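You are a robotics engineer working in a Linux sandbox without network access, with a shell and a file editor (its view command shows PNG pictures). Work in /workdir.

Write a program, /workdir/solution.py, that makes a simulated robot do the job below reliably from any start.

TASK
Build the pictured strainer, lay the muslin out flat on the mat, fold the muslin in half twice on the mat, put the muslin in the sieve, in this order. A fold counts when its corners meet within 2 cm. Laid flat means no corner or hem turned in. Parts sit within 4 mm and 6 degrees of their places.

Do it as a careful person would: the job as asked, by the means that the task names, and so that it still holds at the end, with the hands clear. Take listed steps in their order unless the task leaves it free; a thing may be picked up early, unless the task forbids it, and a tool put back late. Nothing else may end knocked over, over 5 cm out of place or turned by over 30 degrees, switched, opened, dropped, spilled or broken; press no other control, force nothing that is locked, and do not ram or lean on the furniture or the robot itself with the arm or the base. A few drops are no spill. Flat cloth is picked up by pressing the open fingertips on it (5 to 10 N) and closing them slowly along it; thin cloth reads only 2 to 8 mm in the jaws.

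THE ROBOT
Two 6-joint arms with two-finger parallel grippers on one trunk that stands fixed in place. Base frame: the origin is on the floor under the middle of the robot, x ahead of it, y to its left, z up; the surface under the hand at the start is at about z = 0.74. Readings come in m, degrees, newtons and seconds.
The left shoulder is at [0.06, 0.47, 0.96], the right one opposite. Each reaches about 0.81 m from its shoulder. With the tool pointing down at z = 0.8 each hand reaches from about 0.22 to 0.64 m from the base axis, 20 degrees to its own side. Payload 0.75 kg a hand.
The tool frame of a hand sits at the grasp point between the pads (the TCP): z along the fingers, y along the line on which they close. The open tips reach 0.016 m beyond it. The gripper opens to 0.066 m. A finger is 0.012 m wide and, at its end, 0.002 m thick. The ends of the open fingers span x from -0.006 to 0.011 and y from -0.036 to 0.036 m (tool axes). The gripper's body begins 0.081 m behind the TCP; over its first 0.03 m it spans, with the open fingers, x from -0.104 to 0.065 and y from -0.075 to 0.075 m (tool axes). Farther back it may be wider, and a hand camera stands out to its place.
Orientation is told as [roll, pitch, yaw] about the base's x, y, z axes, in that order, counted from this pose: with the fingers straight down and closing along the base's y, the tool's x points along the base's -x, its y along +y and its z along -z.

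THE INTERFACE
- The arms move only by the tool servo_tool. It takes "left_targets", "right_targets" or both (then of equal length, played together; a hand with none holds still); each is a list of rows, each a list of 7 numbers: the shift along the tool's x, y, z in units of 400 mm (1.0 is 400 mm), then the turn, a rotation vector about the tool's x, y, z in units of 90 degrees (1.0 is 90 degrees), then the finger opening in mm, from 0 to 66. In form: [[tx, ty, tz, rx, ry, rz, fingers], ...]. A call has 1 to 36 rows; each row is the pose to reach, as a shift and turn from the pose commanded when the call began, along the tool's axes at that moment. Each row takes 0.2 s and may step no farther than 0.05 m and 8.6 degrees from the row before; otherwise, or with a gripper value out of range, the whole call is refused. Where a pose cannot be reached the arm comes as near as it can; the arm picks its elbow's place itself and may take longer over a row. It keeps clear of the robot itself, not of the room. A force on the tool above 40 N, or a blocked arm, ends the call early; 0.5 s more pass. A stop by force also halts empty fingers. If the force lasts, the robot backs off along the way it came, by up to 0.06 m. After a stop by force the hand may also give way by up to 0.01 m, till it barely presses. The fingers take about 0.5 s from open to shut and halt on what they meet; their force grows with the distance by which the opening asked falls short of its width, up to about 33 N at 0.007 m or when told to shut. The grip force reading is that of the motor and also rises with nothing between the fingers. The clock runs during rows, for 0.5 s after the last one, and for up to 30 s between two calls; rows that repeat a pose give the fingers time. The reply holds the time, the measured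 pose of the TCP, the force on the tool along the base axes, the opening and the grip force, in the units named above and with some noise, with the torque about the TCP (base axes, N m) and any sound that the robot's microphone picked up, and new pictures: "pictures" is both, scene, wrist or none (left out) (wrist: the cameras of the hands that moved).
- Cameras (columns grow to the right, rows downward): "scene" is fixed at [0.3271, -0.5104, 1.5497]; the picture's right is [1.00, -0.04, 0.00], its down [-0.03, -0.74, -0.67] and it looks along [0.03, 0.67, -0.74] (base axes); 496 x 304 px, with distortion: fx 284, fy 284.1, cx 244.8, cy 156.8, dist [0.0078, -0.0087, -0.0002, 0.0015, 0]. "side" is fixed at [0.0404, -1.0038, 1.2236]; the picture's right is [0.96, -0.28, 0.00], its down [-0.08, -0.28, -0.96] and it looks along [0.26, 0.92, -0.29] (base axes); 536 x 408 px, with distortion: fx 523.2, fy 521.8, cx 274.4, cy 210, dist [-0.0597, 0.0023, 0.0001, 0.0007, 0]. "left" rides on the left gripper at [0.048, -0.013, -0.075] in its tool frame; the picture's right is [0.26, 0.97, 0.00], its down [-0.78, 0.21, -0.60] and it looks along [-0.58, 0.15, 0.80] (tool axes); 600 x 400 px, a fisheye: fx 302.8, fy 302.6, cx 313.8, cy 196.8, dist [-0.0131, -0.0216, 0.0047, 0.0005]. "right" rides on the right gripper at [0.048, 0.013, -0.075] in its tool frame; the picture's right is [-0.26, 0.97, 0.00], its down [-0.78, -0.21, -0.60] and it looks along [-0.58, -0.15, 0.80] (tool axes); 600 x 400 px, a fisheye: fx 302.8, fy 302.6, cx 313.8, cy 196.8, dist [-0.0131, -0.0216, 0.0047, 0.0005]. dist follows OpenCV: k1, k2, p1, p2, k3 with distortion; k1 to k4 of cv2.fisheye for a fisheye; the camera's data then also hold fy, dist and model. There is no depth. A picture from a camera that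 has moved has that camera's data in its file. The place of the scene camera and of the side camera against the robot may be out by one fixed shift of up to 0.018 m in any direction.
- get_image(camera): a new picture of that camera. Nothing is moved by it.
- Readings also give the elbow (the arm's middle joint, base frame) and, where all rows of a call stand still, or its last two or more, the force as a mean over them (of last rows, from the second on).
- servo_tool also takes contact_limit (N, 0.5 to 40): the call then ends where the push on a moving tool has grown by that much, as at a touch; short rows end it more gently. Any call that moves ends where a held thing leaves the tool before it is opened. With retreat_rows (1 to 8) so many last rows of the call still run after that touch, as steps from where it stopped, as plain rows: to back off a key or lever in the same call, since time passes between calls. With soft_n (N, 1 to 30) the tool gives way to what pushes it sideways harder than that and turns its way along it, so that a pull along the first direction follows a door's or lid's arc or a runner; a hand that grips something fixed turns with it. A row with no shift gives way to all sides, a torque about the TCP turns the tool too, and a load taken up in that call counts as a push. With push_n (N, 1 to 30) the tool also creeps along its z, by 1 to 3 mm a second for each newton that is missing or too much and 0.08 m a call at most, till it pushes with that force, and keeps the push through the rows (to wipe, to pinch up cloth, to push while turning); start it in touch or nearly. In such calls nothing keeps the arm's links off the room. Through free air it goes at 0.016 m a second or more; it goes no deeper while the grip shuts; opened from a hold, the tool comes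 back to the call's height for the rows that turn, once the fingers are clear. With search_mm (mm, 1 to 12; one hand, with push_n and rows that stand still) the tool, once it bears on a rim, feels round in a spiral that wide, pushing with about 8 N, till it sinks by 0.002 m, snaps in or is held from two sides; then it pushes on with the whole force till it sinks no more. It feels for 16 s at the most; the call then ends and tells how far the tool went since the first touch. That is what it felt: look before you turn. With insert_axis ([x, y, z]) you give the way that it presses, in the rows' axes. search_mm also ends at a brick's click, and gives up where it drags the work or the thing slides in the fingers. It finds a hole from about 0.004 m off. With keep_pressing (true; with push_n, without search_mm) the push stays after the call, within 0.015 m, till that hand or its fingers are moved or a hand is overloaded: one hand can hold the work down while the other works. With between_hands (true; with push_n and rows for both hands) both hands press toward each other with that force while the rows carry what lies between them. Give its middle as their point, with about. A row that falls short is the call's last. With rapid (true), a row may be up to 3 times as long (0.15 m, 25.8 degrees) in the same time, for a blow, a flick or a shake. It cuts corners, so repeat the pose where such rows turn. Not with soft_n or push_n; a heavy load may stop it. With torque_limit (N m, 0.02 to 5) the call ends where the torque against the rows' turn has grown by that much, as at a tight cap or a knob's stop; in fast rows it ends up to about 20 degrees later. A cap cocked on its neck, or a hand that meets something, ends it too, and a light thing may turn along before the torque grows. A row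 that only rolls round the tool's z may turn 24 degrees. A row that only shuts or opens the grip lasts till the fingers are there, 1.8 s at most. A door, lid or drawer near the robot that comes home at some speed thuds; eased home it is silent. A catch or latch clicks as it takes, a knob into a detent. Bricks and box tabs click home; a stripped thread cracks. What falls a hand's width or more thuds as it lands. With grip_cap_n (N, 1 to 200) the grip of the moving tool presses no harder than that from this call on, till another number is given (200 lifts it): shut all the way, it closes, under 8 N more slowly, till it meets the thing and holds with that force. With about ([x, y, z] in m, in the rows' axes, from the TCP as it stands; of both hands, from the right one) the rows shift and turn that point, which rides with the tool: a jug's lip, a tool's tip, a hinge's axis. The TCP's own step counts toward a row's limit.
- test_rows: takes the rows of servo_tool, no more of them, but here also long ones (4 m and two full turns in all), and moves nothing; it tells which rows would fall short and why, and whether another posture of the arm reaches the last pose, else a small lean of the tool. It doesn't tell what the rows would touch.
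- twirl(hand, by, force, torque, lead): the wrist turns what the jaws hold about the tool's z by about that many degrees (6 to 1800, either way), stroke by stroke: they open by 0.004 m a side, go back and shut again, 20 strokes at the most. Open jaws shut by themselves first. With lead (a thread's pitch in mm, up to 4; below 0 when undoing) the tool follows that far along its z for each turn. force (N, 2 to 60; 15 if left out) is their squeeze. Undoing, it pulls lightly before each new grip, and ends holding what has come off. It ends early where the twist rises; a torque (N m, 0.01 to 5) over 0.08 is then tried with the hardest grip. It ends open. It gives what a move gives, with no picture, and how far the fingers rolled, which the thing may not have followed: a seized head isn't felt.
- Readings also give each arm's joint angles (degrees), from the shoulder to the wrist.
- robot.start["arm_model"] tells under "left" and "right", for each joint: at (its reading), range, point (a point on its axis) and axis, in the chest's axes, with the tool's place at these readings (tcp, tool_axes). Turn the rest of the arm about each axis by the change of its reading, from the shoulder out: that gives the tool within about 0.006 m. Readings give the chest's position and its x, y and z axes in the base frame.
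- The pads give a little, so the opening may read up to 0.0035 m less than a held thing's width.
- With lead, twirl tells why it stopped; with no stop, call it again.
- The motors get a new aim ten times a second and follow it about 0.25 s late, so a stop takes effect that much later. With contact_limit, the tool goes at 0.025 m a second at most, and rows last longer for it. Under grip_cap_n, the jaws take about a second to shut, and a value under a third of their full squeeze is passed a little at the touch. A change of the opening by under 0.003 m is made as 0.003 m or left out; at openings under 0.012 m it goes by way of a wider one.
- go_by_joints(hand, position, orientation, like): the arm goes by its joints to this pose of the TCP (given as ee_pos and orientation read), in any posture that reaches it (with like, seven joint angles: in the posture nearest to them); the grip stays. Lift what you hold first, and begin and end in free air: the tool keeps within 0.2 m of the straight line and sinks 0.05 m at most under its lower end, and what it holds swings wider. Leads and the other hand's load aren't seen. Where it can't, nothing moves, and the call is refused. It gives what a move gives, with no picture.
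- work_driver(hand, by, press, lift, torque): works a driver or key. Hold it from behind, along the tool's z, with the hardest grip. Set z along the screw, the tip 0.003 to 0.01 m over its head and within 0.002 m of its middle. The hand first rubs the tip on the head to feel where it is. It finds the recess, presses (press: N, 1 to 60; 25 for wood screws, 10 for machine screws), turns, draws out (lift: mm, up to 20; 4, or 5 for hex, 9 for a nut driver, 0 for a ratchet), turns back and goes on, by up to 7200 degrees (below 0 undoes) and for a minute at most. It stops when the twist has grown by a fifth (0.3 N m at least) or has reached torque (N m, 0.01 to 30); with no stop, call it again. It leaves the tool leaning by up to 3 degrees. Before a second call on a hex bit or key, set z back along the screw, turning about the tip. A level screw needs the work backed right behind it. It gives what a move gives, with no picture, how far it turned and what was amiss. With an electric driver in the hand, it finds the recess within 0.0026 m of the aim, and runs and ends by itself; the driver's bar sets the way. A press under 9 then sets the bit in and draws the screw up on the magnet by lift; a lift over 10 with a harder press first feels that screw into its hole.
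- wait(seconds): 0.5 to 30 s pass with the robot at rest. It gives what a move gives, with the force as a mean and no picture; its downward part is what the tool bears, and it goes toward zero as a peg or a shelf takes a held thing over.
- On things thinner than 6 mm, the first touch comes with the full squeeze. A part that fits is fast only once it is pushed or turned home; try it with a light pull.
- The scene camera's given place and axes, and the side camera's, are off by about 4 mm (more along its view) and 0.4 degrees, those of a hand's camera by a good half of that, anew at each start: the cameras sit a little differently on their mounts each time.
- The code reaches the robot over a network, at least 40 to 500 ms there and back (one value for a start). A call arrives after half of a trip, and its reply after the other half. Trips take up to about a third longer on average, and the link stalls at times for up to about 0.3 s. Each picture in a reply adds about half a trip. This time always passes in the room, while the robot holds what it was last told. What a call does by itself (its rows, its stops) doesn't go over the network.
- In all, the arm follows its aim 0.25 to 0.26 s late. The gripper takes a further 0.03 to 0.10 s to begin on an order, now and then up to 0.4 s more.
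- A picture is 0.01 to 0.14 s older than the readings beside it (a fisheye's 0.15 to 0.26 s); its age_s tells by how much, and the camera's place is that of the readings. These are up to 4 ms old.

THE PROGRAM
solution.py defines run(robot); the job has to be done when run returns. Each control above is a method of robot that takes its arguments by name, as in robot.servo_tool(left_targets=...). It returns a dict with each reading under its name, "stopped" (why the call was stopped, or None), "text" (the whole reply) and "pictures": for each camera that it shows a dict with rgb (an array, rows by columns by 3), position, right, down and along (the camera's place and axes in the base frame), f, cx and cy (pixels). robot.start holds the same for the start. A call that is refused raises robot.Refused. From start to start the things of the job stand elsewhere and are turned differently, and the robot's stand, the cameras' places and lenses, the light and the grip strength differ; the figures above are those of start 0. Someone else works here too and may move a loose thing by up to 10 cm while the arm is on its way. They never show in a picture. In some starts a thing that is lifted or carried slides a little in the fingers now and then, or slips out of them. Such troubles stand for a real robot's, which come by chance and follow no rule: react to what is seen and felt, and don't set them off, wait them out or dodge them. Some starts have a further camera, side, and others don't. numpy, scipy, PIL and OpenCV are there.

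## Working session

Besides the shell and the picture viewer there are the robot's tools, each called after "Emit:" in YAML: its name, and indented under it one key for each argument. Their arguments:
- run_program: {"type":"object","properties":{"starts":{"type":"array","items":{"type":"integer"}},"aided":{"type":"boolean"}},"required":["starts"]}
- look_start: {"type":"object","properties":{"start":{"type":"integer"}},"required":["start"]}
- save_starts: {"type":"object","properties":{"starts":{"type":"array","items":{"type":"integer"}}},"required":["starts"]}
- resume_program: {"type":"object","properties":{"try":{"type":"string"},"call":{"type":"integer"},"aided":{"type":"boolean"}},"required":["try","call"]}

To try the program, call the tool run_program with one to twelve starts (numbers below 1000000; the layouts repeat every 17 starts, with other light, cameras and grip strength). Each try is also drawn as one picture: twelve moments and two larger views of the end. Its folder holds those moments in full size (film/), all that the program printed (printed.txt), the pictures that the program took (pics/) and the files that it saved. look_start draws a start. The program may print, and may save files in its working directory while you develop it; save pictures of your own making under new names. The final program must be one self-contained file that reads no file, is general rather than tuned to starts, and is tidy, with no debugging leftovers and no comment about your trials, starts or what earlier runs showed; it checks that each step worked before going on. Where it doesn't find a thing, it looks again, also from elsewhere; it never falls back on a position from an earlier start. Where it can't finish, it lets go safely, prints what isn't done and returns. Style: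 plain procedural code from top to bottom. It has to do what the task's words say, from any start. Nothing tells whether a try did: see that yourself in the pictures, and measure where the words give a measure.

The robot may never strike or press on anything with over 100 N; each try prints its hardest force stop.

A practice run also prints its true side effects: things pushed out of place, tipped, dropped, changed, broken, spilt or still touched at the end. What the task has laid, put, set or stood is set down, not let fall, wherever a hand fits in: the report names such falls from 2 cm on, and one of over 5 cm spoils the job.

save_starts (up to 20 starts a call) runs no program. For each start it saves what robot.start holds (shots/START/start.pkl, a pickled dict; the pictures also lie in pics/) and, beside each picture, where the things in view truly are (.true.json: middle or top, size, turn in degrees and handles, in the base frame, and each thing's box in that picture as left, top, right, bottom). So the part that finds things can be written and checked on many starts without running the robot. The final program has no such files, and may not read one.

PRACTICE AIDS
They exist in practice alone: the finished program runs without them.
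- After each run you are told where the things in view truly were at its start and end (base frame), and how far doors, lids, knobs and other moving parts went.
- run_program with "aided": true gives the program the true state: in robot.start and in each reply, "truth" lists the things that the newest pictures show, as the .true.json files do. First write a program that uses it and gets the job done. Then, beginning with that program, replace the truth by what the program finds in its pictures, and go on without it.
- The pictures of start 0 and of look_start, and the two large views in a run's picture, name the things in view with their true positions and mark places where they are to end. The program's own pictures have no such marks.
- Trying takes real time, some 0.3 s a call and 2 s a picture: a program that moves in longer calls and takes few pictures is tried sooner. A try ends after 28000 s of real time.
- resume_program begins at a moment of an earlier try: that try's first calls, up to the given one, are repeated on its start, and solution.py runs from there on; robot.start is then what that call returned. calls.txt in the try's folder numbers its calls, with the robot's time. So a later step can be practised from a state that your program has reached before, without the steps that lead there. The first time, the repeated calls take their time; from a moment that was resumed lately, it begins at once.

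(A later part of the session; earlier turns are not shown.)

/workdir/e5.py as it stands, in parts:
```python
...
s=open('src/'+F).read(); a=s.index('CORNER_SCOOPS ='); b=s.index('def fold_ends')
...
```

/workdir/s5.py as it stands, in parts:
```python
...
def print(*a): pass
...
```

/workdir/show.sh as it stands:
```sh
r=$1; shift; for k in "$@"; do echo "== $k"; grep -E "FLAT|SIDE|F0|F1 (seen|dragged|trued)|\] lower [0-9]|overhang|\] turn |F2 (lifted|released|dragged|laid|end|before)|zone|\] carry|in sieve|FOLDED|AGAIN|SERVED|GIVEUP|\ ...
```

```bash
cd /workdir && for k in 76 77 80 81 85 78; do echo == $k; sed -n '/FOLDED/,$p' runs/043_start$k/log.txt | grep -E "F2 (seen|end|down|laid)|AGAIN" | sed '/AGAIN/q' | sed -e 's/^\[ *[0-9]* *\([0-9]*\)\.[0-9]\]//' -e 's/  */ /g' | tail -4| cut -c1-120; done; cat > k9.py <<'E'
"""carry scoops: lag, L2 displacement, result"""
import re,glob,sys,numpy as np
num=lambda s:[float(x) for x in re.findall(r'-?\d+\.?\d*(?:e-?\d+)?',s)]
def f2(l):
    out=[]
    for p in l.split('|')[:4]:
        p=re.sub(r'.*[LU][12]','',p);out.append([float(p[:4]),float(p[4:8]),float(p[8:11])])
    return np.array(out)
for d in sorted(glob.glob('runs/%s*'%sys.argv[1])):
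    try:L=open(d+'/log.txt').read().split('\n')
    except: continue
    last=None;on=False
    for i,l in enumerate(L):
        t=l.split('] ',1)[-1]
        if t.startswith('carry ('): on=True;pr=sh=None;pre=last
        if t.startswith('pressed') and on: pr=t
        if t.startswith('shut') and on: sh=t
        if t.startswith('F2 '):
            last=f2(t)
            if t.startswith('F2 lifted') and on and pr:
                on=False;p=num(pr);s=num(sh);up=''.join('#' if v>40 else '.' for v in last[:,2])
                print(d[5:8],d[-2:],up,'tab %2.0f low %.1f'%(p[1]*1e3,p[3]*1e3),'pz-exp %4.1f sz %4.1f lag %4.1f op %.1f'%(p[6]+1-p[3]*500,s[3],np.hypot(s[1],s[2]),s[0]*1e3),'' if up[0]=='#' else 'L2 moved %s'%(last[0]-pre[0]))
E
python3 k9.py 04[012]
```

```text
== 76
 F2 seen L2 -5 -2 1 | U2 1 -2 1 | U1 -12 10 1 | L1 -12 1 3 | spread 17 planar 17
 F2 down L2 104 242127 | U2 -6 8138 | U1 -21 24146 | L1 -12 17142 | spread 37 planar 32
 F2 laid L2 125 275120 | U2 -13 1122 | U1 -26 10130 | L1 -17 2126 | spread 30 planar 28
 F2 end L2 124 280120 | U2 -11 0120 | U1 -22 7120 | L1 -10 2120 | spread 23 planar 23
== 77
 F2 seen L2 1 1 1 | U2 -20 -21 4 | U1 6 3 7 | L1 -4 -3 3 | spread 36 planar 36
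 F2 down L2 48 294134 | U2 -11 -28129 | U1 -12 1138 | L1 -12 -7138 | spread 30 planar 30
 F2 laid L2 65 306122 | U2 -23 -34131 | U1 -21 -1134 | L1 -21 -10133 | spread 42 planar 41
 F2 end L2 65 306120 | U2 -23 -34129 | U1 -21 -2123 | L1 -21 -11123 | spread 42 planar 41
== 80
 F2 seen L2 1 2 1 | U2 -6 4 7 | U1 -11 9 15 | L1 -12 -3 13 | spread 20 planar 14
 F2 down L2 40 296147 | U2 -17 4145 | U1 -30 4151 | L1 -17 -3151 | spread 31 planar 30
 F2 laid L2 59 317120 | U2 -18 3129 | U1 -22 11134 | L1 -12 -3147 | spread 30 planar 25
 F2 end L2 59 321119 | U2 -18 0123 | U1 -20 9129 | L1 -9 -0131 | spread 24 planar 22
== 81
 F2 seen L2 -1 -2 3 | U2 -11 1 6 | U1 -10 3 11 | L1 -9 2 17 | spread 17 planar 11
 F2 down L2 80 261136 | U2 -7 -1130 | U1 -8 2140 | L1 0 0149 | spread 20 planar 8
 F2 laid L2 81 275120 | U2 2 -2121 | U1 1 -1125 | L1 5 2128 | spread 9 planar 5
 F2 end L2 81 275120 | U2 2 -2121 | U1 1 -1125 | L1 4 3126 | spread 8 planar 6
== 85
 F2 seen L2 -6 -5 4 | U2 1 -4 4 | U1 1 -3 15 | L1 4 -5 15 | spread 13 planar 6
 F2 down L2 76 250128 | U2 -1 -2132 | U1 -4 3143 | L1 4 2145 | spread 17 planar 8
 F2 laid L2 79 259119 | U2 0 0120 | U1 5 8124 | L1 15 9120 | spread 17 planar 17
 F2 end L2 79 259119 | U2 0 0120 | U1 5 10122 | L1 10 14119 | spread 17 planar 17
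== 78
 F2 down L2 -32 161 71 | U2 2 10 85 | U1 158 68145 | L1 137 80158 | spread 187 planar 172
 F2 laid L2 -29 162 69 | U2 0 9 83 | U1 163 82120 | L1 149 90137 | spread 190 planar 183
 F2 end L2 -29 161 67 | U2 1 8 80 | U1 164 86120 | L1 149 90134 | spread 193 planar 185
 AGAIN
040 34 #### tab 36 low 5.0 pz-exp  0.6 sz  1.5 lag  6.0 op 2.9 
040 36 #### tab 36 low 5.0 pz-exp -5.5 sz -4.5 lag  6.4 op 3.3 
040 39 #### tab 36 low 5.0 pz-exp  0.9 sz  1.5 lag  6.3 op 2.3 
040 40 ..## tab 36 low 5.0 pz-exp  1.3 sz  2.3 lag  4.3 op 2.4 L2 moved [0. 0. 0.]
040 42 #### tab 36 low 5.0 pz-exp -0.2 sz  0.7 lag  4.9 op 3.1 
040 43 #### tab 36 low 5.0 pz-exp -0.1 sz  0.8 lag  6.1 op 3.5 
040 50 .### tab 36 low 5.0 pz-exp -0.1 sz  1.2 lag 23.6 op 2.2 L2 moved [0. 0. 2.]
040 50 #### tab 50 low 6.0 pz-exp -2.3 sz  0.7 lag  6.2 op 3.2 
041 52 .### tab 38 low 4.6 pz-exp -1.5 sz  0.2 lag  4.9 op 2.7 L2 moved [ 0. -1.  3.]
041 52 .### tab 46 low 4.6 pz-exp -1.9 sz -0.2 lag  4.6 op 2.7 L2 moved [ 0. -2.  4.]
041 52 .### tab 50 low 4.6 pz-exp -2.6 sz  0.1 lag  5.7 op 2.7 L2 moved [-3. -1.  7.]
041 53 ..## tab 38 low 4.6 pz-exp -0.6 sz  1.2 lag  3.7 op 1.8 L2 moved [-6. -5.  3.]
041 53 #### tab 46 low 4.6 pz-exp -0.8 sz  1.2 lag  3.4 op 2.8 
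041 55 #### tab 38 low 4.6 pz-exp -2.0 sz -0.5 lag  4.7 op 2.9 
041 57 .### tab 38 low 4.6 pz-exp -2.6 sz  0.9 lag  5.3 op 3.2 L2 moved [-7. -8.  0.]
041 59 #### tab 38 low 4.6 pz-exp -0.7 sz  0.5 lag  5.9 op 3.6 
041 60 #### tab 38 low 4.6 pz-exp  0.6 sz  1.5 lag  1.8 op 3.3 
041 61 .### tab 38 low 4.6 pz-exp -0.6 sz  0.5 lag  4.2 op 2.9 L2 moved [-5. -7.  7.]
041 61 #### tab 46 low 4.6 pz-exp  0.2 sz  0.9 lag  5.1 op 3.0 
041 62 ..## tab 38 low 4.6 pz-exp -0.1 sz  1.7 lag  7.0 op 2.5 L2 moved [-5. -7.  0.]
042 63 .### tab 38 low 4.2 pz-exp  1.9 sz  2.5 lag  6.3 op 1.9 L2 moved [-1. -2.  0.]
042 63 #### tab 46 low 4.2 pz-exp  1.7 sz  2.8 lag  6.5 op 2.9 
042 64 .### tab 38 low 4.2 pz-exp -0.0 sz  1.0 lag  5.2 op 2.6 L2 moved [-1. -6.  0.]
042 64 .### tab 46 low 4.2 pz-exp  0.1 sz  1.1 lag  4.4 op 2.3 L2 moved [ -7. -11.   0.]
042 65 ..## tab 38 low 4.2 pz-exp  0.4 sz  1.6 lag  5.7 op 2.4 L2 moved [-3. -7.  3.]
042 66 #### tab 38 low 4.2 pz-exp  0.0 sz  0.8 lag  4.6 op 3.9 
042 67 #### tab 38 low 4.2 pz-exp -0.3 sz  0.6 lag  7.2 op 4.1 
042 69 .### tab 38 low 4.2 pz-exp -0.0 sz  1.1 lag  5.7 op 2.5 L2 moved [-4. -6.  6.]
042 69 .### tab 46 low 4.2 pz-exp -0.3 sz  0.9 lag 26.0 op 2.2 L2 moved [-4. -6.  8.]
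042 70 #### tab 38 low 4.2 pz-exp  0.0 sz  1.5 lag  6.2 op 2.6 
042 71 .### tab 38 low 4.2 pz-exp -0.1 sz  1.2 lag  5.0 op 3.4 L2 moved [-6. -9.  0.]
042 71 #### tab 46 low 4.2 pz-exp  0.1 sz  1.1 lag  5.8 op 3.1 
042 73 .### tab 38 low 4.2 pz-exp  0.5 sz  1.5 lag  6.5 op 3.1 L2 moved [-7. -6.  0.]
042 73 .### tab 46 low 4.2 pz-exp  0.6 sz  1.9 lag  5.7 op 2.7 L2 moved [-3. -5.  0.]
```

```bash
cd /workdir && for v in 030 038 039 040; do echo "#### $v"; sed -n '/into the sieve/,/def look_into_sieve/p' src_$v/70_fold.py | grep -v "# DEV" | grep -E '"""|SCOOP|RIDGE|corner|grasp' | head -24 | cut -c1-170; done; ls runs | sed 's/_.*//' | uniq -c | tail -22 | tr '\n' ' '; grep -h "F2 end" runs/0[34][0-9]_*/log.txt | wc -l
```

```text
#### 030
#### 038
#### 039
#### 040
      1 022      12 023       1 024       1 025      12 026      10 027      12 028      12 029       8 030       1 031       1 032       1 033       1 034       1 035       1 036       1 037       1 038      12 039      12 040      12 041      12 042      12 043 47
```

```bash
cd /workdir && for d in runs/03[0-9]_* runs/04[0-2]_*; do if grep -q "F2 end" $d/log.txt 2>/dev/null; then a=$(grep -E "F2 (seen|end)" $d/log.txt | grep -B1 "F2 end" | head -2 | sed -e 's/.*spread//' | tr '\n' '>'); echo "$d $a"; fi; done
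```

```text
runs/039_start21  90 planar 89> 38 planar 38>
runs/039_start22  21 planar 17> 67 planar 65>
runs/039_start23  45 planar 41> 161 planar 161>
runs/039_start26  19 planar 18> 30 planar 30>
runs/039_start27  125 planar 125> 112 planar 112>
runs/039_start28  20 planar 18> 30 planar 30>
runs/040_start34  19 planar 17> 21 planar 17>
runs/040_start36  27 planar 26> 25 planar 23>
runs/040_start39  42 planar 42> 161 planar 159>
runs/040_start40  14 planar 13> 187 planar 187>
runs/040_start42  24 planar 24> 15 planar 13>
runs/040_start43  22 planar 22> 25 planar 24>
runs/040_start50  29 planar 24> 38 planar 32>
runs/041_start53  31 planar 31> 36 planar 36>
runs/041_start55  23 planar 17> 33 planar 31>
runs/041_start59  12 planar 12> 12 planar 10>
runs/041_start60  27 planar 26> 32 planar 32>
runs/041_start61  26 planar 22> 29 planar 28>
runs/042_start63  26 planar 25> 23 planar 22>
runs/042_start65  30 planar 26> 191 planar 190>
runs/042_start66  24 planar 23> 24 planar 22>
runs/042_start67  52 planar 52> 77 planar 77>
runs/042_start70  15 planar 14> 19 planar 18>
runs/042_start71  16 planar 6> 16 planar 9>
```

```bash
cd /workdir && ls src_039 src_040; for v in 039 040; do echo "#### $v"; grep -h -A32 "^def plan_carry\|^def put_in_sieve" src_$v/*.py | grep -v "# DEV" | head -34 | cut -c1-170; done
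```

```text
src_039:
10_geom.py
20_arm.py
30_vision.py
35_filter.py
40_space.py
45_map.py
50_things.py
52_find.py
55_build.py
60_cloth.py
63_pinch.py
65_handle.py
70_fold.py
80_main.py

src_040:
10_geom.py
20_arm.py
30_vision.py
35_filter.py
40_space.py
45_map.py
50_things.py
52_find.py
55_build.py
60_cloth.py
63_pinch.py
65_handle.py
70_fold.py
80_main.py
#### 039
def put_in_sieve(w, cloth):
    """Scoop up the folded muslin by its last fold and lay it in the sieve; tell whether it arrived."""
    crease, edge = fold_ends(cloth, w["open_end"])
    grasps = edge_grasps(w, "left", cloth, crease.mean(0), unit((edge - crease).sum(0)), CARRY_SCOOP)
    for grasp in sorted(grasps, key=lambda grasp: grasp["cost"]):
        plan = sieve_route(w, grasp)
        if plan is not None and pinch(w, {"left": grasp}):
            route, way = plan
            held = carry(w, {"left": route[:1]}, 0.025) and carry(w, {"left": route[1:2]}, 0.025)
            held = held and carry(w, {"left": route[2:]}, 0.012)
            set_grips(w, ["left"], 16.0)
            move(w, "left", shifted(tool(w, "left"), 0.006 * way + 0.02 * UP), raised(tool(w, "left"), 0.1), grip=16.0, step=0.02)
            return held
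    return False
#### 040
def put_in_sieve(w, cloth, style):
    """Scoop up the folded muslin by its loose corners and lay it in the sieve; tell whether it arrived."""
    corners = corners_of(cloth)
    corner = max(corners, key=lambda corner: corner @ (w["open_side"] + w["open_end"]))
    inward = unit(corners.mean(0) - corner)
    grasps = [dict(grasp, cost=grasp["cost"] + 4 * skew ** 2) for skew in (0.0, 0.3, -0.3, 0.6, -0.6)
              for grasp in edge_grasps(w, "left", cloth, corner + 0.04 * abs(skew) * (inward - rot(UP * skew) @ inward), rot(UP * skew) @ inward, style)]
    for grasp in sorted(grasps, key=lambda grasp: grasp["cost"]):
        plan = sieve_route(w, grasp, inward)
        lift = [hold_pose(w, "left", tip_of(grasp["held"]) + ahead * inward + height * UP, split_turn(w["left"], grasp["held"])[2])
                for ahead, height in ((0.005, 0.03), (0.03, 0.07))]
        if plan is None or any(T is None for T in lift):
            continue
        if not lift_all_layers(w, "left", grasp, corner, lift):
            return False
        route, way = plan
        held = carry(w, {"left": route[:1]}, 0.025) and carry(w, {"left": route[1:2]}, 0.025)
        held = held and carry(w, {"left": route[2:]}, 0.012)
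        set_grips(w, ["left"], 20.0)
        ahead = shifted(tool(w, "left"), 0.014 * way)
        move(w, "left", ahead, raised(ahead, 0.1), grip=26.0, step=0.014)
        return held
    return False
```

```bash
cd /workdir && grep -E "FLAT|F1 (seen|dragged|trued)|lower est|overhang|\] dragged|lengths|AGAIN|FOLDED|F2 (released|dragged|before)" runs/043_start77/log.txt | sed -n '/AGAIN/,$p' | sed -e 's/| lower .*//' -e 's/^\[ *[0-9]* *\([0-9]*\)\.[0-9]\]/\1/' -e 's/  */ /g' | cut -c1-120 | head -70
```

```text
662 AGAIN
743 dragged right [-13. -17. 0.] [-0.7 -2.1 -0.6] 2.2
759 dragged left [-8. 25. 0.] [-2.5 2.3 -1.4] -0.4
807 FLAT
851 F1 seen -61 -31 1 lz 1 d 69 | -44 -5 2 lz 7 d 45 
851 lengths [0.1468 0.1367]
857 lower est-true [array([-1., -4.]), array([ 2., -3.])]
868 dragged left [-31. 30. 0.] [-4.5 2.4 -4.9] 0.4
868 dragged right [-41. 31. 0.] [ 0.1 -0.7 0.4] 0.5
870 F1 dragged -19 -30 6 lz 1 d 36 | -19 2 2 lz 7 d 20 
874 overhang left [0.2 0.2]
874 overhang right [1.6 1. ]
885 dragged left [-8. 9. 0.] [-1.4 -0.4 0.3] 1.0
885 dragged right [-11. 6. 0.] [-2.4 1.4 -0. ] 0.3
887 F1 dragged -9 -29 6 lz 1 d 31 | -12 5 3 lz 7 d 13 
891 overhang left [ 8.8 -22.8]
891 overhang right [ 2.7 -1. ]
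904 dragged left [20. 12. 0.] [ 0.7 0.2 -0.1] 2.8
906 F1 dragged -22 -8 6 lz 1 d 24 | 16 -23 1 lz 7 d 29 
918 dragged right [-11. 6. 0.] [-0.3 -0. 0.4] 1.6
920 F1 dragged -22 -8 7 lz 1 d 24 | 24 -27 1 lz 7 d 37 
924 overhang left [-0.6 -0.8]
924 overhang right [ 10.8 -20.8]
936 dragged right [ 0. -17. 0.] [0.1 0.6 0.2] 1.7
938 F1 dragged -19 -16 7 lz 1 d 25 | 23 -28 1 lz 7 d 36 
942 overhang left [ 3.8 -4.2]
942 overhang right [ 19. -15.1]
955 dragged right [ 12. -17. 0.] [0.7 0.1 0.2] 2.4
956 F1 dragged -21 -22 5 lz 1 d 30 | 9 -16 1 lz 7 d 19 
960 overhang left [ 0.5 -0.9]
960 overhang right [2.1 0.9]
960 F1 trued -21 -22 5 lz 1 d 30 | 9 -16 1 lz 7 d 19 
969 dragged left [0. 0. 0.] [ 0.1 -0.1 0.1] 0.63
969 dragged right [0. 0. 0.] [ 0.3 0.2 -0.1] 5.4
971 F1 dragged -23 -23 6 lz 1 d 33 | 11 -7 1 lz 7 d 15 
981 F1 seen -23 -23 6 lz 1 d 33 | 11 -7 1 lz 7 d 15 
981 F2 before L2 1 1 1 | U2 -21 -24 6 | U1-233 3 1 | L1-240 -9 7 | spread 240 planar 240
1015 F2 released L2 1 1 1 | U2 -21 -23 4 | U1 -0 -3 17 | L1 -7 -7 6 | spread 32 planar 31
1018 overhang left [ 1. -2.6]
1027 dragged left [ 7. 10. 0.] [ 0.5 1.3 -2.1] 1.5
1029 F2 dragged L2 1 1 1 | U2 -20 -23 3 | U1 1 -2 17 | L1 -7 -6 6 | spread 32 planar 30
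1033 overhang left [ 2. -3.6]
1042 dragged left [ 7. 10. 0.] [-0.2 -0.3 -0.4] 3.5
1044 F2 dragged L2 1 1 1 | U2 -17 -21 3 | U1 9 2 9 | L1 1 -6 5 | spread 36 planar 35
1048 overhang left [ 8.3 -2. ]
1058 dragged left [-4. -3. -0.] [0.4 0.3 0.1] 0.8
1060 F2 dragged L2 1 1 1 | U2 -20 -21 4 | U1 6 3 7 | L1 -4 -3 3 | spread 36 planar 36
1063 overhang left [5.7 1.2]
1063 FOLDED
```

```bash
cd /workdir && cat > k10.py <<'E'
"""fold 1: what was seen against the final pair offsets"""
import re,glob,sys,numpy as np
num=lambda s:[float(x) for x in re.findall(r'-?\d+\.?\d*(?:e-?\d+)?',s)]
for d in sorted(glob.glob('runs/04[23]*')):
    L=[l.split('] ',1)[-1] for l in open(d+'/log.txt')]
    on=False;last=None
    for t in L:
        if t.startswith('F1 '):
            parts=t[12:].split('|')[:2];last=[[float(p.lstrip(' ')[:0] or 0)] for p in parts];last=[num(re.sub(r'(\d)-',r'\1 -',p))[:3] for p in parts]
        if t.startswith('lengths'): on=True;seq={'left':[],'right':[]};first=last;ln=num(t)
        if t.startswith('overhang') and on: seq[t.split()[1]].append(num(t))
        if on and (t.startswith('F2 before') or t.startswith('AGAIN') or t.startswith('Stopped')):
            on=False
            for k,h in enumerate(seq): print(d[5:8],d[-2:],h[0],'len %3.0f'%(ln[k]*1e3),'%4.0f%4.0f'%tuple(first[k][:2]),'->','%4.0f%4.0f%3.0f'%tuple(last[k]),'|',' '.join('%.0f,%.0f'%tuple(v) for v in seq[h]),'' if t.startswith('F2') else 'X')
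E
python3 k10.py
```

```text
042 63 l len 136  -26   8 ->    2   7  1 | 11,10 4,8 4,9 4,9 
042 63 r len 130  -21   0 ->   15  -7  2 | 3,-4 12,-11 10,-5 9,-5 
042 64 l len 138  -34 -21 ->   -3   1  1 | 1,-1 13,-14 -1,-0 
042 64 r len 122  -12   5 ->   19  -6  5 | 20,-2 5,-4 8,-2 
042 65 l len 134  -36  10 ->   -7   4 14 | 8,-5 -1,-7 
042 65 r len 139  -27 -10 ->    5 -13  4 | 19,-11 2,1 
042 66 l len 121    5 -19 ->    3   4  1 | 29,-18 0,1 3,-3 2,-3 
042 66 r len 122  -35  12 ->    4 -15 12 | 4,-3 5,-4 15,-6 9,-6 
042 67 l len 134  -11  37 ->  -25  -9 10 | 19,12 12,5 11,4 11,4 12,4 11,4 
042 67 r len 136  -19 -15 ->    4 -27  7 | 17,-13 2,-1 2,-3 1,1 1,-0 -0,-1 
042 68 l len 142    8 -29 ->    7  -4  6 | 15,-18 14,-13 2,0 
042 68 r len 116  -51  17 ->    6  -9  1 | 2,13 11,9 7,-7 
042 69 l len 144    4  11 ->    4  11 10 |  X
042 69 r len  86  -27 -10 ->  -27 -10  2 |  X
042 69 l len 134  -24 -16 ->   -5 -15  4 | 21,-8 1,2 2,2 
042 69 r len 133  -40   4 ->    5  -6 14 | 1,-7 13,-9 3,-13 
042 70 l len 127  -25  13 ->   -0   1  9 | 7,9 3,2 
042 70 r len 133  -24  -9 ->    1 -11 13 | 12,-8 2,2 
042 71 l len 126  -24  -1 ->    1  -1  5 | 14,-2 2,0 
042 71 r len 136  -17  -2 ->    5  -9 11 | 10,-0 5,-6 
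042 72 l len 125  -31  16 ->   -5   3  8 | 9,11 4,2 
042 72 r len 135  -19 -13 ->    2  -7  2 | 15,-16 3,-8 
042 73 l len 143  -45 -24 ->  -14  -9  2 | 7,-19 -2,0 
042 73 r len 135  -41  10 ->   10  -7  9 | 5,4 5,-4 
042 74 l len 150   -6  13 ->  -63  20  9 | 24,-10 20,-7 20,-7 19,-6 20,-6 6,-12 X
042 74 r len 117  -47   3 ->    9 -37  8 | 9,-4 3,-11 2,-5 1,-5 2,-5 1,-4 X
043 75 l len 134  -30   6 ->    6  -0 12 | 4,-3 15,-1 0,-2 
043 75 r len 141  -46   2 ->   -3  -3  8 | 1,-0 12,4 0,1 
043 76 l len 129  -50   7 ->    1   2  1 | 2,6 9,2 2,2 
043 76 r len 142  -12   6 ->    9  -1  9 | 14,3 6,1 6,0 
043 77 l len 155  -41  -1 ->  -41  -1  2 |  X
043 77 r len 129  -74  16 ->  -74  16  3 |  X
043 77 l len 147  -61 -31 ->  -23 -23  6 | 0,0 9,-23 -1,-1 4,-4 0,-1 
043 77 r len 137  -44  -5 ->   11  -7  1 | 2,1 3,-1 11,-21 19,-15 2,1 
043 78 l len 150  -57 -12 ->   -3  -8  3 | 0,1 0,-0 8,-12 0,-0 -1,1 
043 78 r len 139  -69   9 ->    1  -0  4 | 0,1 0,-0 3,-2 6,-6 1,1 
043 79 l len 148  -40   6 ->   10   1  3 | 0,0 2,2 10,5 5,3 
043 79 r len 146  -53 -10 ->   -1  -8 11 | 0,0 8,-13 1,-0 0,0 
043 80 l len 144  -46  -7 ->    3  -8 14 | 0,-0 4,-7 15,-4 2,1 
043 80 r len 137  -55  -2 ->    1  -3  2 | 1,-0 4,-0 14,-0 4,-2 
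043 81 l len 131  -52  14 ->   -0   4  9 | 1,9 7,2 2,2 
043 81 r len 142  -26 -20 ->    3 -10  2 | 13,-17 2,-3 2,-2 
043 82 l len 142  -22 -10 ->    2 -10  8 | 15,-7 5,2 5,2 
043 82 r len 133  -55   6 ->  -10  -8  2 | 2,3 8,1 1,2 
043 83 l len 131  -37   9 ->    2  -1  5 | 8,8 4,0 
043 83 r len 137  -17  -1 ->    2  -4  9 | 18,-3 1,2 
043 84 l len 152  -33 -17 ->    2   1  6 | 0,-9 12,-20 0,-7 1,-7 4,-14 1,-3 
043 84 r len 133  -80  13 ->   -5  -5  3 | 2,0 3,1 3,0 4,0 12,3 3,1 
043 85 l len 144  -54  -5 ->   -6   1 15 | -0,-6 11,-8 1,-4 1,-5 
043 85 r len 150  -45   7 ->    5  -8  6 | 2,4 10,6 7,-1 3,-1 
043 86 l len 147  -19 -16 ->    1  -9  9 | 14,-13 1,2 1,0 
043 86 r len 132  -56  20 ->   -1  -9 11 | 4,2 6,6 3,2 
```

```bash
cd /workdir && cat > k11.py <<'E'
import re,glob,numpy as np
def f2(l):
    return np.array([[float(q[:4]),float(q[4:8]),float(q[8:11])] for q in [re.sub(r'.*[LU][12]','',p) for p in l.split('|')[:4]]])
R={}
for d in sorted(glob.glob('runs/04[23]*')):
    for l in open(d+'/log.txt'):
        t=l.split('] ',1)[-1]
        if t.startswith(('turn (','carry (')): kind=t[:4]
        if t.startswith('F2 lifted'): z=f2(t)[:,2]
        if t.startswith('zone'):
            a,b=map(int,t.split()[1:3]);ok=(z[2:] if kind=='turn' else z).min()>40
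            R.setdefault((kind,ok),[]).append('%.2f/%d'%(b/max(a,1),a))
for k in R: print(k,' '.join(R[k]))
E
python3 k11.py; cat src/45_map.py; sed -n 1,161p src/40_space.py
```

```text
('turn', np.True_) 0.00/319 0.00/318 0.00/321 0.00/323 0.02/323 0.00/320 0.00/322 0.00/320 0.00/322 0.00/321 0.00/321 0.00/319 0.00/323 0.00/323 0.00/318 0.00/321 0.00/319 0.00/320 0.00/321 0.00/318 0.00/321 0.00/320
('carr', np.False_) 0.58/320 0.63/324 0.64/321 0.37/324 0.86/320 0.93/320 0.82/320 0.83/319 0.69/324 0.86/321 0.91/322 0.75/319 0.36/319 0.96/318 1.00/320 0.93/320 1.00/321 1.00/321 1.00/319 1.00/323 0.49/321 0.98/319
('carr', np.True_) 0.00/324 0.00/324 0.00/321 0.00/321 0.00/317 0.00/321 0.00/320 0.01/321 0.00/320 0.03/320 0.00/321 0.11/319 0.12/320
('turn', np.False_) 0.85/322 0.73/321 0.91/318 0.73/319 0.96/319 0.91/321 0.97/319 0.89/318


# ---------------------------------------------------------------- the table from above
# A map is an array over the table: its rows run along x and its columns along y.

CELL = 0.0015
MAP_START, MAP_END = np.array([0.18, -0.48]), np.array([0.78, 0.86])
MAP_XY = np.stack(np.meshgrid(*map(np.arange, MAP_START, MAP_END, [CELL, CELL]), indexing="ij"), -1)


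def overhead(view, z):
    """The view's colours laid on the map at height z, and which cells it sees."""
    coarse = MAP_START + CELL * (np.stack(np.indices(-(-np.array(MAP_XY.shape[:2]) // 4)), -1) * 4 + 1.5)
    local = apply(inv(view["camera"]), np.dstack([coarse, np.full(coarse.shape[:2], z)]))
    uv = cv2.resize(project(view, local), None, fx=4, fy=4)[:MAP_XY.shape[0], :MAP_XY.shape[1]]
    near = np.linalg.norm(MAP_XY - view["camera"][:2, 3], axis=2) < 2.0 * (view["camera"][2, 3] - z)
    return sample(view["smooth"], uv), (sample(view["free"], uv, cv2.INTER_NEAREST) > 0) & near


def covered(T, half_x, half_y):
    """The cells inside a rectangle."""
    local = (MAP_XY - T[:2, 3]) @ T[:2, :2]
    return (np.abs(local[..., 0]) < half_x) & (np.abs(local[..., 1]) < half_y)


def tidy(mask, opening=2, closing=2):
    mask = cv2.morphologyEx(mask.astype(np.uint8), cv2.MORPH_OPEN, disc(opening))
    return cv2.morphologyEx(mask, cv2.MORPH_CLOSE, disc(closing))


def patches(mask):
    """The outlines of a map's patches, counter-clockwise and in metres, largest first, each with its area."""
    found = []
    for contour in cv2.findContours(mask.astype(np.uint8), cv2.RETR_EXTERNAL, cv2.CHAIN_APPROX_NONE)[0]:
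        points = MAP_START + CELL * contour[:, 0, ::-1]
        area = cv2.contourArea(points.astype(np.float32), True)
        found.append((abs(area), points if area > 0 else points[::-1]))
    return sorted(found, key=lambda patch: -patch[0])


def without_surroundings(w, view, above=TABLE, spared=None):
    """A copy of the view with the other arm masked, and what stands higher than `above`."""
    view = dict(view, free=view["free"].copy(), camera=camera_pose(w, view))
    to_camera = inv(view["camera"])
    for *middle, radius in view["other arm"]:
        hide(view, apply(to_camera, middle + 1.4 * radius * np.vstack([np.eye(3), -np.eye(3)])))
    for name, (top, half_x, half_y) in w["blocks"].items():
        if name != spared and top[2, 3] > above:
            corners = [[x, y, z] for x in (-half_x, half_x) for y in (-half_y, half_y) for z in (0, above - top[2, 3])]
            hide(view, apply(to_camera @ top, corners))
    return view


# ---------------------------------------------------------------- room to move

TIP = np.array([0.002, 0.0, 0.015])
HAND_BALLS = np.array([[0.003, 0, -0.015, 0.016], [0.003, -0.02, -0.05, 0.024], [0.003, 0.02, -0.05, 0.024],
                       [0, -0.052, -0.088, 0.028], [0, 0, -0.088, 0.03], [0, 0.052, -0.088, 0.028],
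                       [0.045, 0, -0.086, 0.024], [-0.05, 0, -0.13, 0.026], [-0.092, 0, -0.122, 0.03],
                       [0, 0, -0.13, 0.042], [0, 0, -0.17, 0.04], [0, 0, -0.2, 0.04]])
PLATFORM = (upright(-0.122, 0.0, 0.84), 0.3, 0.6)


def at_tip(R, point):
    """The tool's pose with these axes and its fingertips at the point."""
    return pose(R, np.asarray(point, float) - R @ TIP)


def tip_of(T):
    return apply(T, TIP)


def outward(w, hand, point):
    return bearing(np.asarray(point) - w[hand]["points"][1])


def arm_balls(w, hand, T):
    """Balls (x, y, z, radius) that cover the hand at T and its forearm."""
    shoulder, wrist = w[hand]["points"][1], apply(T, [0, 0, -0.2])
    span = wrist - shoulder
    rise = np.sqrt(max(0.303 ** 2 - span @ span / 4, 0.0))
    elbow = shoulder + span / 2 + rise * unit(UP - unit(span) * unit(span)[2])
    forearm = wrist + np.linspace(0.15, 1.0, 6)[:, None] * (elbow - wrist)
    return np.vstack([np.c_[apply(T, HAND_BALLS[:, :3]), HAND_BALLS[:, 3]], np.c_[forearm, np.full(6, 0.045)]])


def room_left(balls, blocks):
    """The least gap between the balls and upright blocks, each given as (pose of its top, half length, half width)."""
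    gaps = [balls[3:, 2] - balls[3:, 3] - TABLE]
    for top, half_x, half_y in [*blocks, PLATFORM]:
        local = apply(inv(top), balls[:, :3])
        beyond = np.c_[np.abs(local[:, :2]) - [half_x, half_y], local[:, 2]]
        gaps.append(np.linalg.norm(np.maximum(beyond, 0), axis=1) - balls[:, 3])
    return min(gap.min() for gap in gaps)


def gap_between(a, b):
    return (np.linalg.norm(a[:, None, :3] - b[None, :, :3], axis=2) - a[:, None, 3] - b[None, :, 3]).min()


def fits(w, hand, T, margin=0.012):
    """Whether the arm can hold the tool at T with joints to spare, clear of what stands on the table."""
    if np.linalg.norm(apply(T, [0, 0, -0.2]) - w[hand]["points"][1]) > 0.585:
        return False
    return room_left(arm_balls(w, hand, T), w["blocks"].values()) > margin and reachable(w[hand], T)


def hold_pose(w, hand, point, yaw, pitch=0.0, margin=0.012):
    """The pose that fits with the fingertips at the point, leaning least from this yaw and pitch; or None."""
    way = outward(w, hand, point)
    for lean in np.radians(np.arange(0, 66, 5)):
        for turn in (0.0, np.pi, 0.8, -0.8, 2.3, -2.3) if 0 < lean < 0.55 else (0.0,):
            T = at_tip(rot(heading(way + turn - np.pi / 2) * lean) @ tool_axes(yaw, pitch), point)
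            if fits(w, hand, T, margin):
                return T
    return None


def watch_pose(w, hand, target, turn, distance, least=0.0, ahead=0.3):
    """A pose that fits, from which the hand's camera looks down on the target as steeply as it can."""
    way = outward(w, hand, target)
    in_tool = w[hand]["mount"][:3, 3] + distance * np.array([-np.sin(ahead), 0.0, np.cos(ahead)])
    for lean in np.arange(least, 1.1, 0.07):
        R = rot(heading(way - np.pi / 2) * lean) @ tool_axes(way + turn, ahead)
        T = pose(R, np.asarray(target, float) - R @ in_tool)
        if fits(w, hand, T, 0.03):
            return T
    return None


def park(w, hand):
    return pose(tool_axes(-SIDES[hand] * 1.3, -0.2), [0.32, SIDES[hand] * 0.33, 1.05])


def clearance(w, poses):
    """The least gap that the hands, at these poses or where they are, leave to each other and to what stands there."""
    balls = [arm_balls(w, hand, poses[hand] if hand in poses else tool(w, hand)) for hand in HANDS]
    return min(gap_between(*balls), *(room_left(own, w["blocks"].values()) for own in balls))


def tightest(w, starts, route):
    paths, still = lay_path(w, starts, route, 0.04), {hand: tool(w, hand) for hand in HANDS}
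    return min(clearance(w, {**still, **dict(zip(paths, poses))}) for poses in zip(*paths.values()))


def travel(w, goals, then=None, **options):
    """Take the hands to their goals through free air, by a detour if the straight way is too tight."""
    regain_aims(w, goals)
    starts = {hand: tool(w, hand) for hand in goals}
    enough, routes = min(0.02, clearance(w, goals) - 0.002, clearance(w, starts) - 0.002), []
    for aside, up in ((0, 0), (0.04, 0), (0, 0.06), (0.08, 0), (0.06, 0.08), (0.12, 0.04), (0, 0.16), (0.12, 0.16)):
        route = {hand: [shifted(T, [0, SIDES[hand] * aside, up]) for T in (starts[hand], goal) if aside or up] + [goal]
                 for hand, goal in goals.items()}
        routes.append((tightest(w, starts, route), route))
        if routes[-1][0] >= enough:
            break
    route = max(routes, key=lambda pair: pair[0])[1]
    if max(r[0] for r in routes) < enough: print("TIGHT", max(r[0] for r in routes))  # DEV
    return move_hands(w, {hand: route[hand] + (then[hand] if then else []) for hand in goals}, **{"step": 0.042, **options})


def learn_touch(w, hand, height, doubt=0.0007):
    """Update the filter with the fingertips being at this height."""
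    def tip_height(state):
        return tip_of(tool(w, hand, state=state))[2]

    J = np.array([tip_height(w["state"] + 1e-6 * d) - tip_height(w["state"]) for d in np.eye(len(w["state"]))]) / 1e-6
    gain = w["doubt"] @ J / (J @ w["doubt"] @ J + doubt ** 2)
    print("touch", hand, (tip_height(w["state"]) - height) * 1e3, np.sqrt(J @ w["doubt"] @ J) * 1e3)  # DEV
    w["state"] = w["state"] + gain * (height - tip_height(w["state"]))
    w["doubt"] = w["doubt"] - np.outer(gain, J @ w["doubt"])


def press(w, force, openings):
    """Bear down with this force where the tools are, while each hand's fingers take its openings."""
    aims = within_row_limits(w, {hand: [pressing_aim(w[hand], w[hand]["q"], force)] * len(own) for hand, own in openings.items()})
    return play(w, aims, {hand: [own[0]] * (len(aims[hand]) - len(own)) + own for hand, own in openings.items()})


def watch(w, poses):
    """Go to these poses with open fingers and take a view from each."""
    if not travel(w, poses, grip=OPEN, pictures="wrist"):
        rise(w, poses, 0.06)
        travel(w, poses, grip=OPEN, pictures="wrist")
    pictures = w["reply"]["pictures"]
    return [make_view(w, hand, pictures[hand]) if hand in pictures else look(w, hand) for hand in poses]


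def rise(w, hands, height, **options):
    return move_hands(w, {hand: [raised(tool(w, hand), height)] for hand in hands}, **options)


def touch_down(w, poses):
    """Lower the tools to these poses, and on by small steps until something holds them back."""
    goals = {hand: raised(T, -0.003) for hand, T in poses.items()}
    for _ in range(8):
        move_hands(w, {hand: [T] for hand, T in goals.items()}, step=0.005)
        print("down", *[(h, round(miss_of(w, h, T, TIP)[2] * 1e3, 1), w[h]["force"][2]) for h, T in goals.items()])  # DEV
        goals = {hand: raised(T, -0.004) for hand, T in goals.items() if miss_of(w, hand, T, TIP)[2] < 0.002}
        if not goals:
            break


def feel_height(w, spots, height):
    """Touch a bare surface of known height with the shut fingertips, to learn where these are."""
    travel(w, {hand: raised(T, 0.07) for hand, T in spots.items()}, {hand: [raised(T, 0.018)] for hand, T in spots.items()},
           grip=0.0, learn=True)
    touch_down(w, {hand: raised(T, 0.009) for hand, T in spots.items()})
    press(w, 6.0, dict.fromkeys(spots, [0.0] * 2))
    for hand in spots:
        learn_touch(w, hand, height)
    rise(w, spots, 0.07)
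```

```bash
cd /workdir && for v in 040 041 042; do echo "## $v"; grep -A5 "^def closing_pose" src_$v/63_pinch.py; grep -h "CORNER_SCOOPS =\|PACKET_SCOOPS =\|CARRY_SCOOP\b.*=\|END_SCOOP.* =" src_$v/*.py; done; grep -A16 "^def close_on_cloth" src_040/63_pinch.py | grep -v DEV; sed -n 1,60p dev.py
```

```text
## 040
def closing_pose(grasp, opening):
    return between(grasp["held"], grasp["pose"], opening / opening_for(grasp))


def on_one_level(w, edge, way, style):
    """Whether the mat's edge leaves the fingers free to close in this style."""
END_SCOOP, CORNER_SCOOP = (-0.008, 0.024, 0.024, 0.0033), (-0.008, 0.036, 0.036, 0.005)
## 041
def closing_pose(grasp, opening):
    return between(grasp["held"], grasp["pose"], opening / opening_for(grasp))


def on_one_level(w, edge, way, style):
    """Whether the mat's edge leaves the fingers free to close in this style."""
END_SCOOPS = [(-0.008, tab, tab, 0.0028) for tab in (0.027, 0.033, 0.036)]
CORNER_SCOOPS = [(-0.008, tab, tab, 0.0046) for tab in (0.038, 0.046, 0.05)]
## 042
def closing_pose(grasp, opening):
    """The pose at this opening. On several layers the tool tips as it closes, so that the outer finger stays on the mat."""
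    T, lower = between(grasp["held"], grasp["pose"], opening / opening_for(grasp)), 1000 * grasp["style"][3]
    tilt = min(lower / max(opening, 1.0), 0.2) - lower / opening_for(grasp) if lower > 2 else 0.0
    return at_tip(rot(np.cross(grasp["way"], UP) * tilt) @ T[:3, :3], tip_of(T))

END_SCOOPS = [(-0.008, tab, tab, 0.0027) for tab in (0.027, 0.033, 0.036)]
CORNER_SCOOPS = [(-0.008, tab, tab, 0.0042) for tab in (0.038, 0.046, 0.05)]
def close_on_cloth(w, grasps):
    """Press the open fingertips down, close them slowly, and lift a little."""
    touch_down(w, {hand: grasp["pose"] for hand, grasp in grasps.items()})
    press(w, PINCH_PUSH, {hand: [opening_for(grasp)] for hand, grasp in grasps.items()})
    goals, grips = {}, {}
    for hand, grasp in grasps.items():
        grips[hand] = [*np.linspace(opening_for(grasp), 13.0, 6), 0.0, 0.0, 0.0]
        sunk = miss_of(w, hand, grasp["pose"], TIP)[2]
        goals[hand] = [raised(closing_pose(grasp, grip), sunk) for grip in grips[hand][1:7]]
    if not move_hands(w, goals, step=0.012, grip=grips, forces=dict.fromkeys(grasps, -PINCH_PUSH * UP)):
        press(w, PINCH_PUSH, dict.fromkeys(grasps, [0.0] * 2))
    for _ in range(3):
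        if move_hands(w, {hand: [raised(grasp["held"], 0.025)] for hand, grasp in grasps.items()}, step=0.012, grip=0.0):
            break

# ---- development wrapper
import pickle as _pickle, traceback as _tb, time as _time, builtins as _b
_LOG = []
_OUT = []
_NOW = {"t": 0}
def print(*a):
    _OUT.append("[%3d %5.1f] " % (len(_LOG), _NOW["t"]) + " ".join(str(np.round(x, 4)) if isinstance(x, (np.ndarray, float)) else str(x) for x in a))
def _strip(r):
    r = dict(r); r["pictures"] = {c: {k: v for k, v in p.items() if k != "rgb"} for c, p in r.get("pictures", {}).items()}
    return r
class _Rec:
    def __init__(s, robot): s.r = robot; s.start = robot.start; s.Refused = robot.Refused
    def __getattr__(s, name):
        def call(**k):
            try: r = getattr(s.r, name)(**k)
            except s.Refused as e:
                _LOG.append((name, k, {"refused": str(e)})); print("REFUSED", name, str(e)); raise
            _LOG.append((name, k, _strip(r))); _NOW["t"] = r.get("t", _NOW["t"])
            if r.get("stopped"): print("stopped:", r["stopped"])
            return r
        return call
_run = run
def run(robot):
    np.set_printoptions(precision=4, suppress=True, linewidth=200)
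    t0 = _time.time(); c0 = _time.process_time()
    try: _run(_Rec(robot))
    except Exception: _OUT.append(_tb.format_exc()); _b.print(_OUT[-1][-400:])
    _pickle.dump((_strip(robot.start), _LOG), open("log.pkl", "wb"))
    open("log.txt", "w").write("\n".join(_OUT) + "\n")
    _b.print("wall %.0f cpu %.0f" % (_time.time() - t0, _time.process_time() - c0), _OUT[-1][-150:] if _OUT else "")
```

```bash
cd /workdir && cat > k12.py <<'E'
import re,glob,numpy as np,collections
num=lambda s:[float(x) for x in re.findall(r'-?\d+\.?\d*(?:e-?\d+)?',s)]
A=collections.defaultdict(list)
for d in sorted(glob.glob('runs/04[0-3]*')):
    rows=[];p=None
    for l in open(d+'/log.txt'):
        t=l.split('] ',1)[-1]
        if t.startswith('pressed left'): p=num(t)
        if t.startswith('shut left') and p:
            s=num(t);kind='mid' if abs(p[1]-.057)<1e-6 else 'end' if .002<p[3]<.004 else 'pack' if p[3]>.004 else None
            yaw=np.radians(p[-1]);lean=np.array(p[-3:-1]);pitch=lean@[-np.sin(yaw),np.cos(yaw)]
            if kind and abs(pitch)<7: rows.append((kind,p[3]*1e3,p[6]+1+6*abs(np.sin(np.radians(pitch)))*0,s[3]+1,s[0]*1e3))
    for r in rows: A[r[0],round(r[1],1)].append(r[2:])
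for k in sorted(A):
    a=np.array(A[k]);print(k,len(a),'middle height pressed',np.percentile(a[:,0],[25,50,75]).round(1),'shut',np.percentile(a[:,1],[25,50,75]).round(1),'op',np.percentile(a[:,2],[25,50,75]).round(1))
E
python3 k12.py
```

```text
('end', 2.5) 67 middle height pressed [1.  1.5 2.1] shut [0.8 1.3 1.8] op [0.  1.4 1.6]
('end', 2.7) 30 middle height pressed [0.6 1.  1.7] shut [1.1 1.5 3.5] op [1.8 2.1 3.3]
('end', 2.8) 9 middle height pressed [0.6 1.9 2. ] shut [0.7 1.5 2.2] op [1.8 2.  3.2]
('end', 3.3) 8 middle height pressed [-0.8  1.5  1.9] shut [-0.3  1.5  3.9] op [2.9 3.2 3.6]
('mid', 0.0) 34 middle height pressed [1.  1.2 1.4] shut [1.  1.4 1.5] op [1.8 2.2 7.2]
('pack', 4.2) 35 middle height pressed [2.1 2.3 2.6] shut [2.  2.3 2.7] op [2.6 3.1 4.5]
('pack', 4.6) 2 middle height pressed [1.8 1.9 2.1] shut [1.8 2.1 2.4] op [2.8 3.  3.3]
('pack', 5.0) 5 middle height pressed [2.3 2.4 3.1] shut [1.7 2.2 2.5] op [2.3 2.9 3.1]
('pack', 6.0) 1 middle height pressed [0.7 0.7 0.7] shut [1.7 1.7 1.7] op [3.2 3.2 3.2]
```

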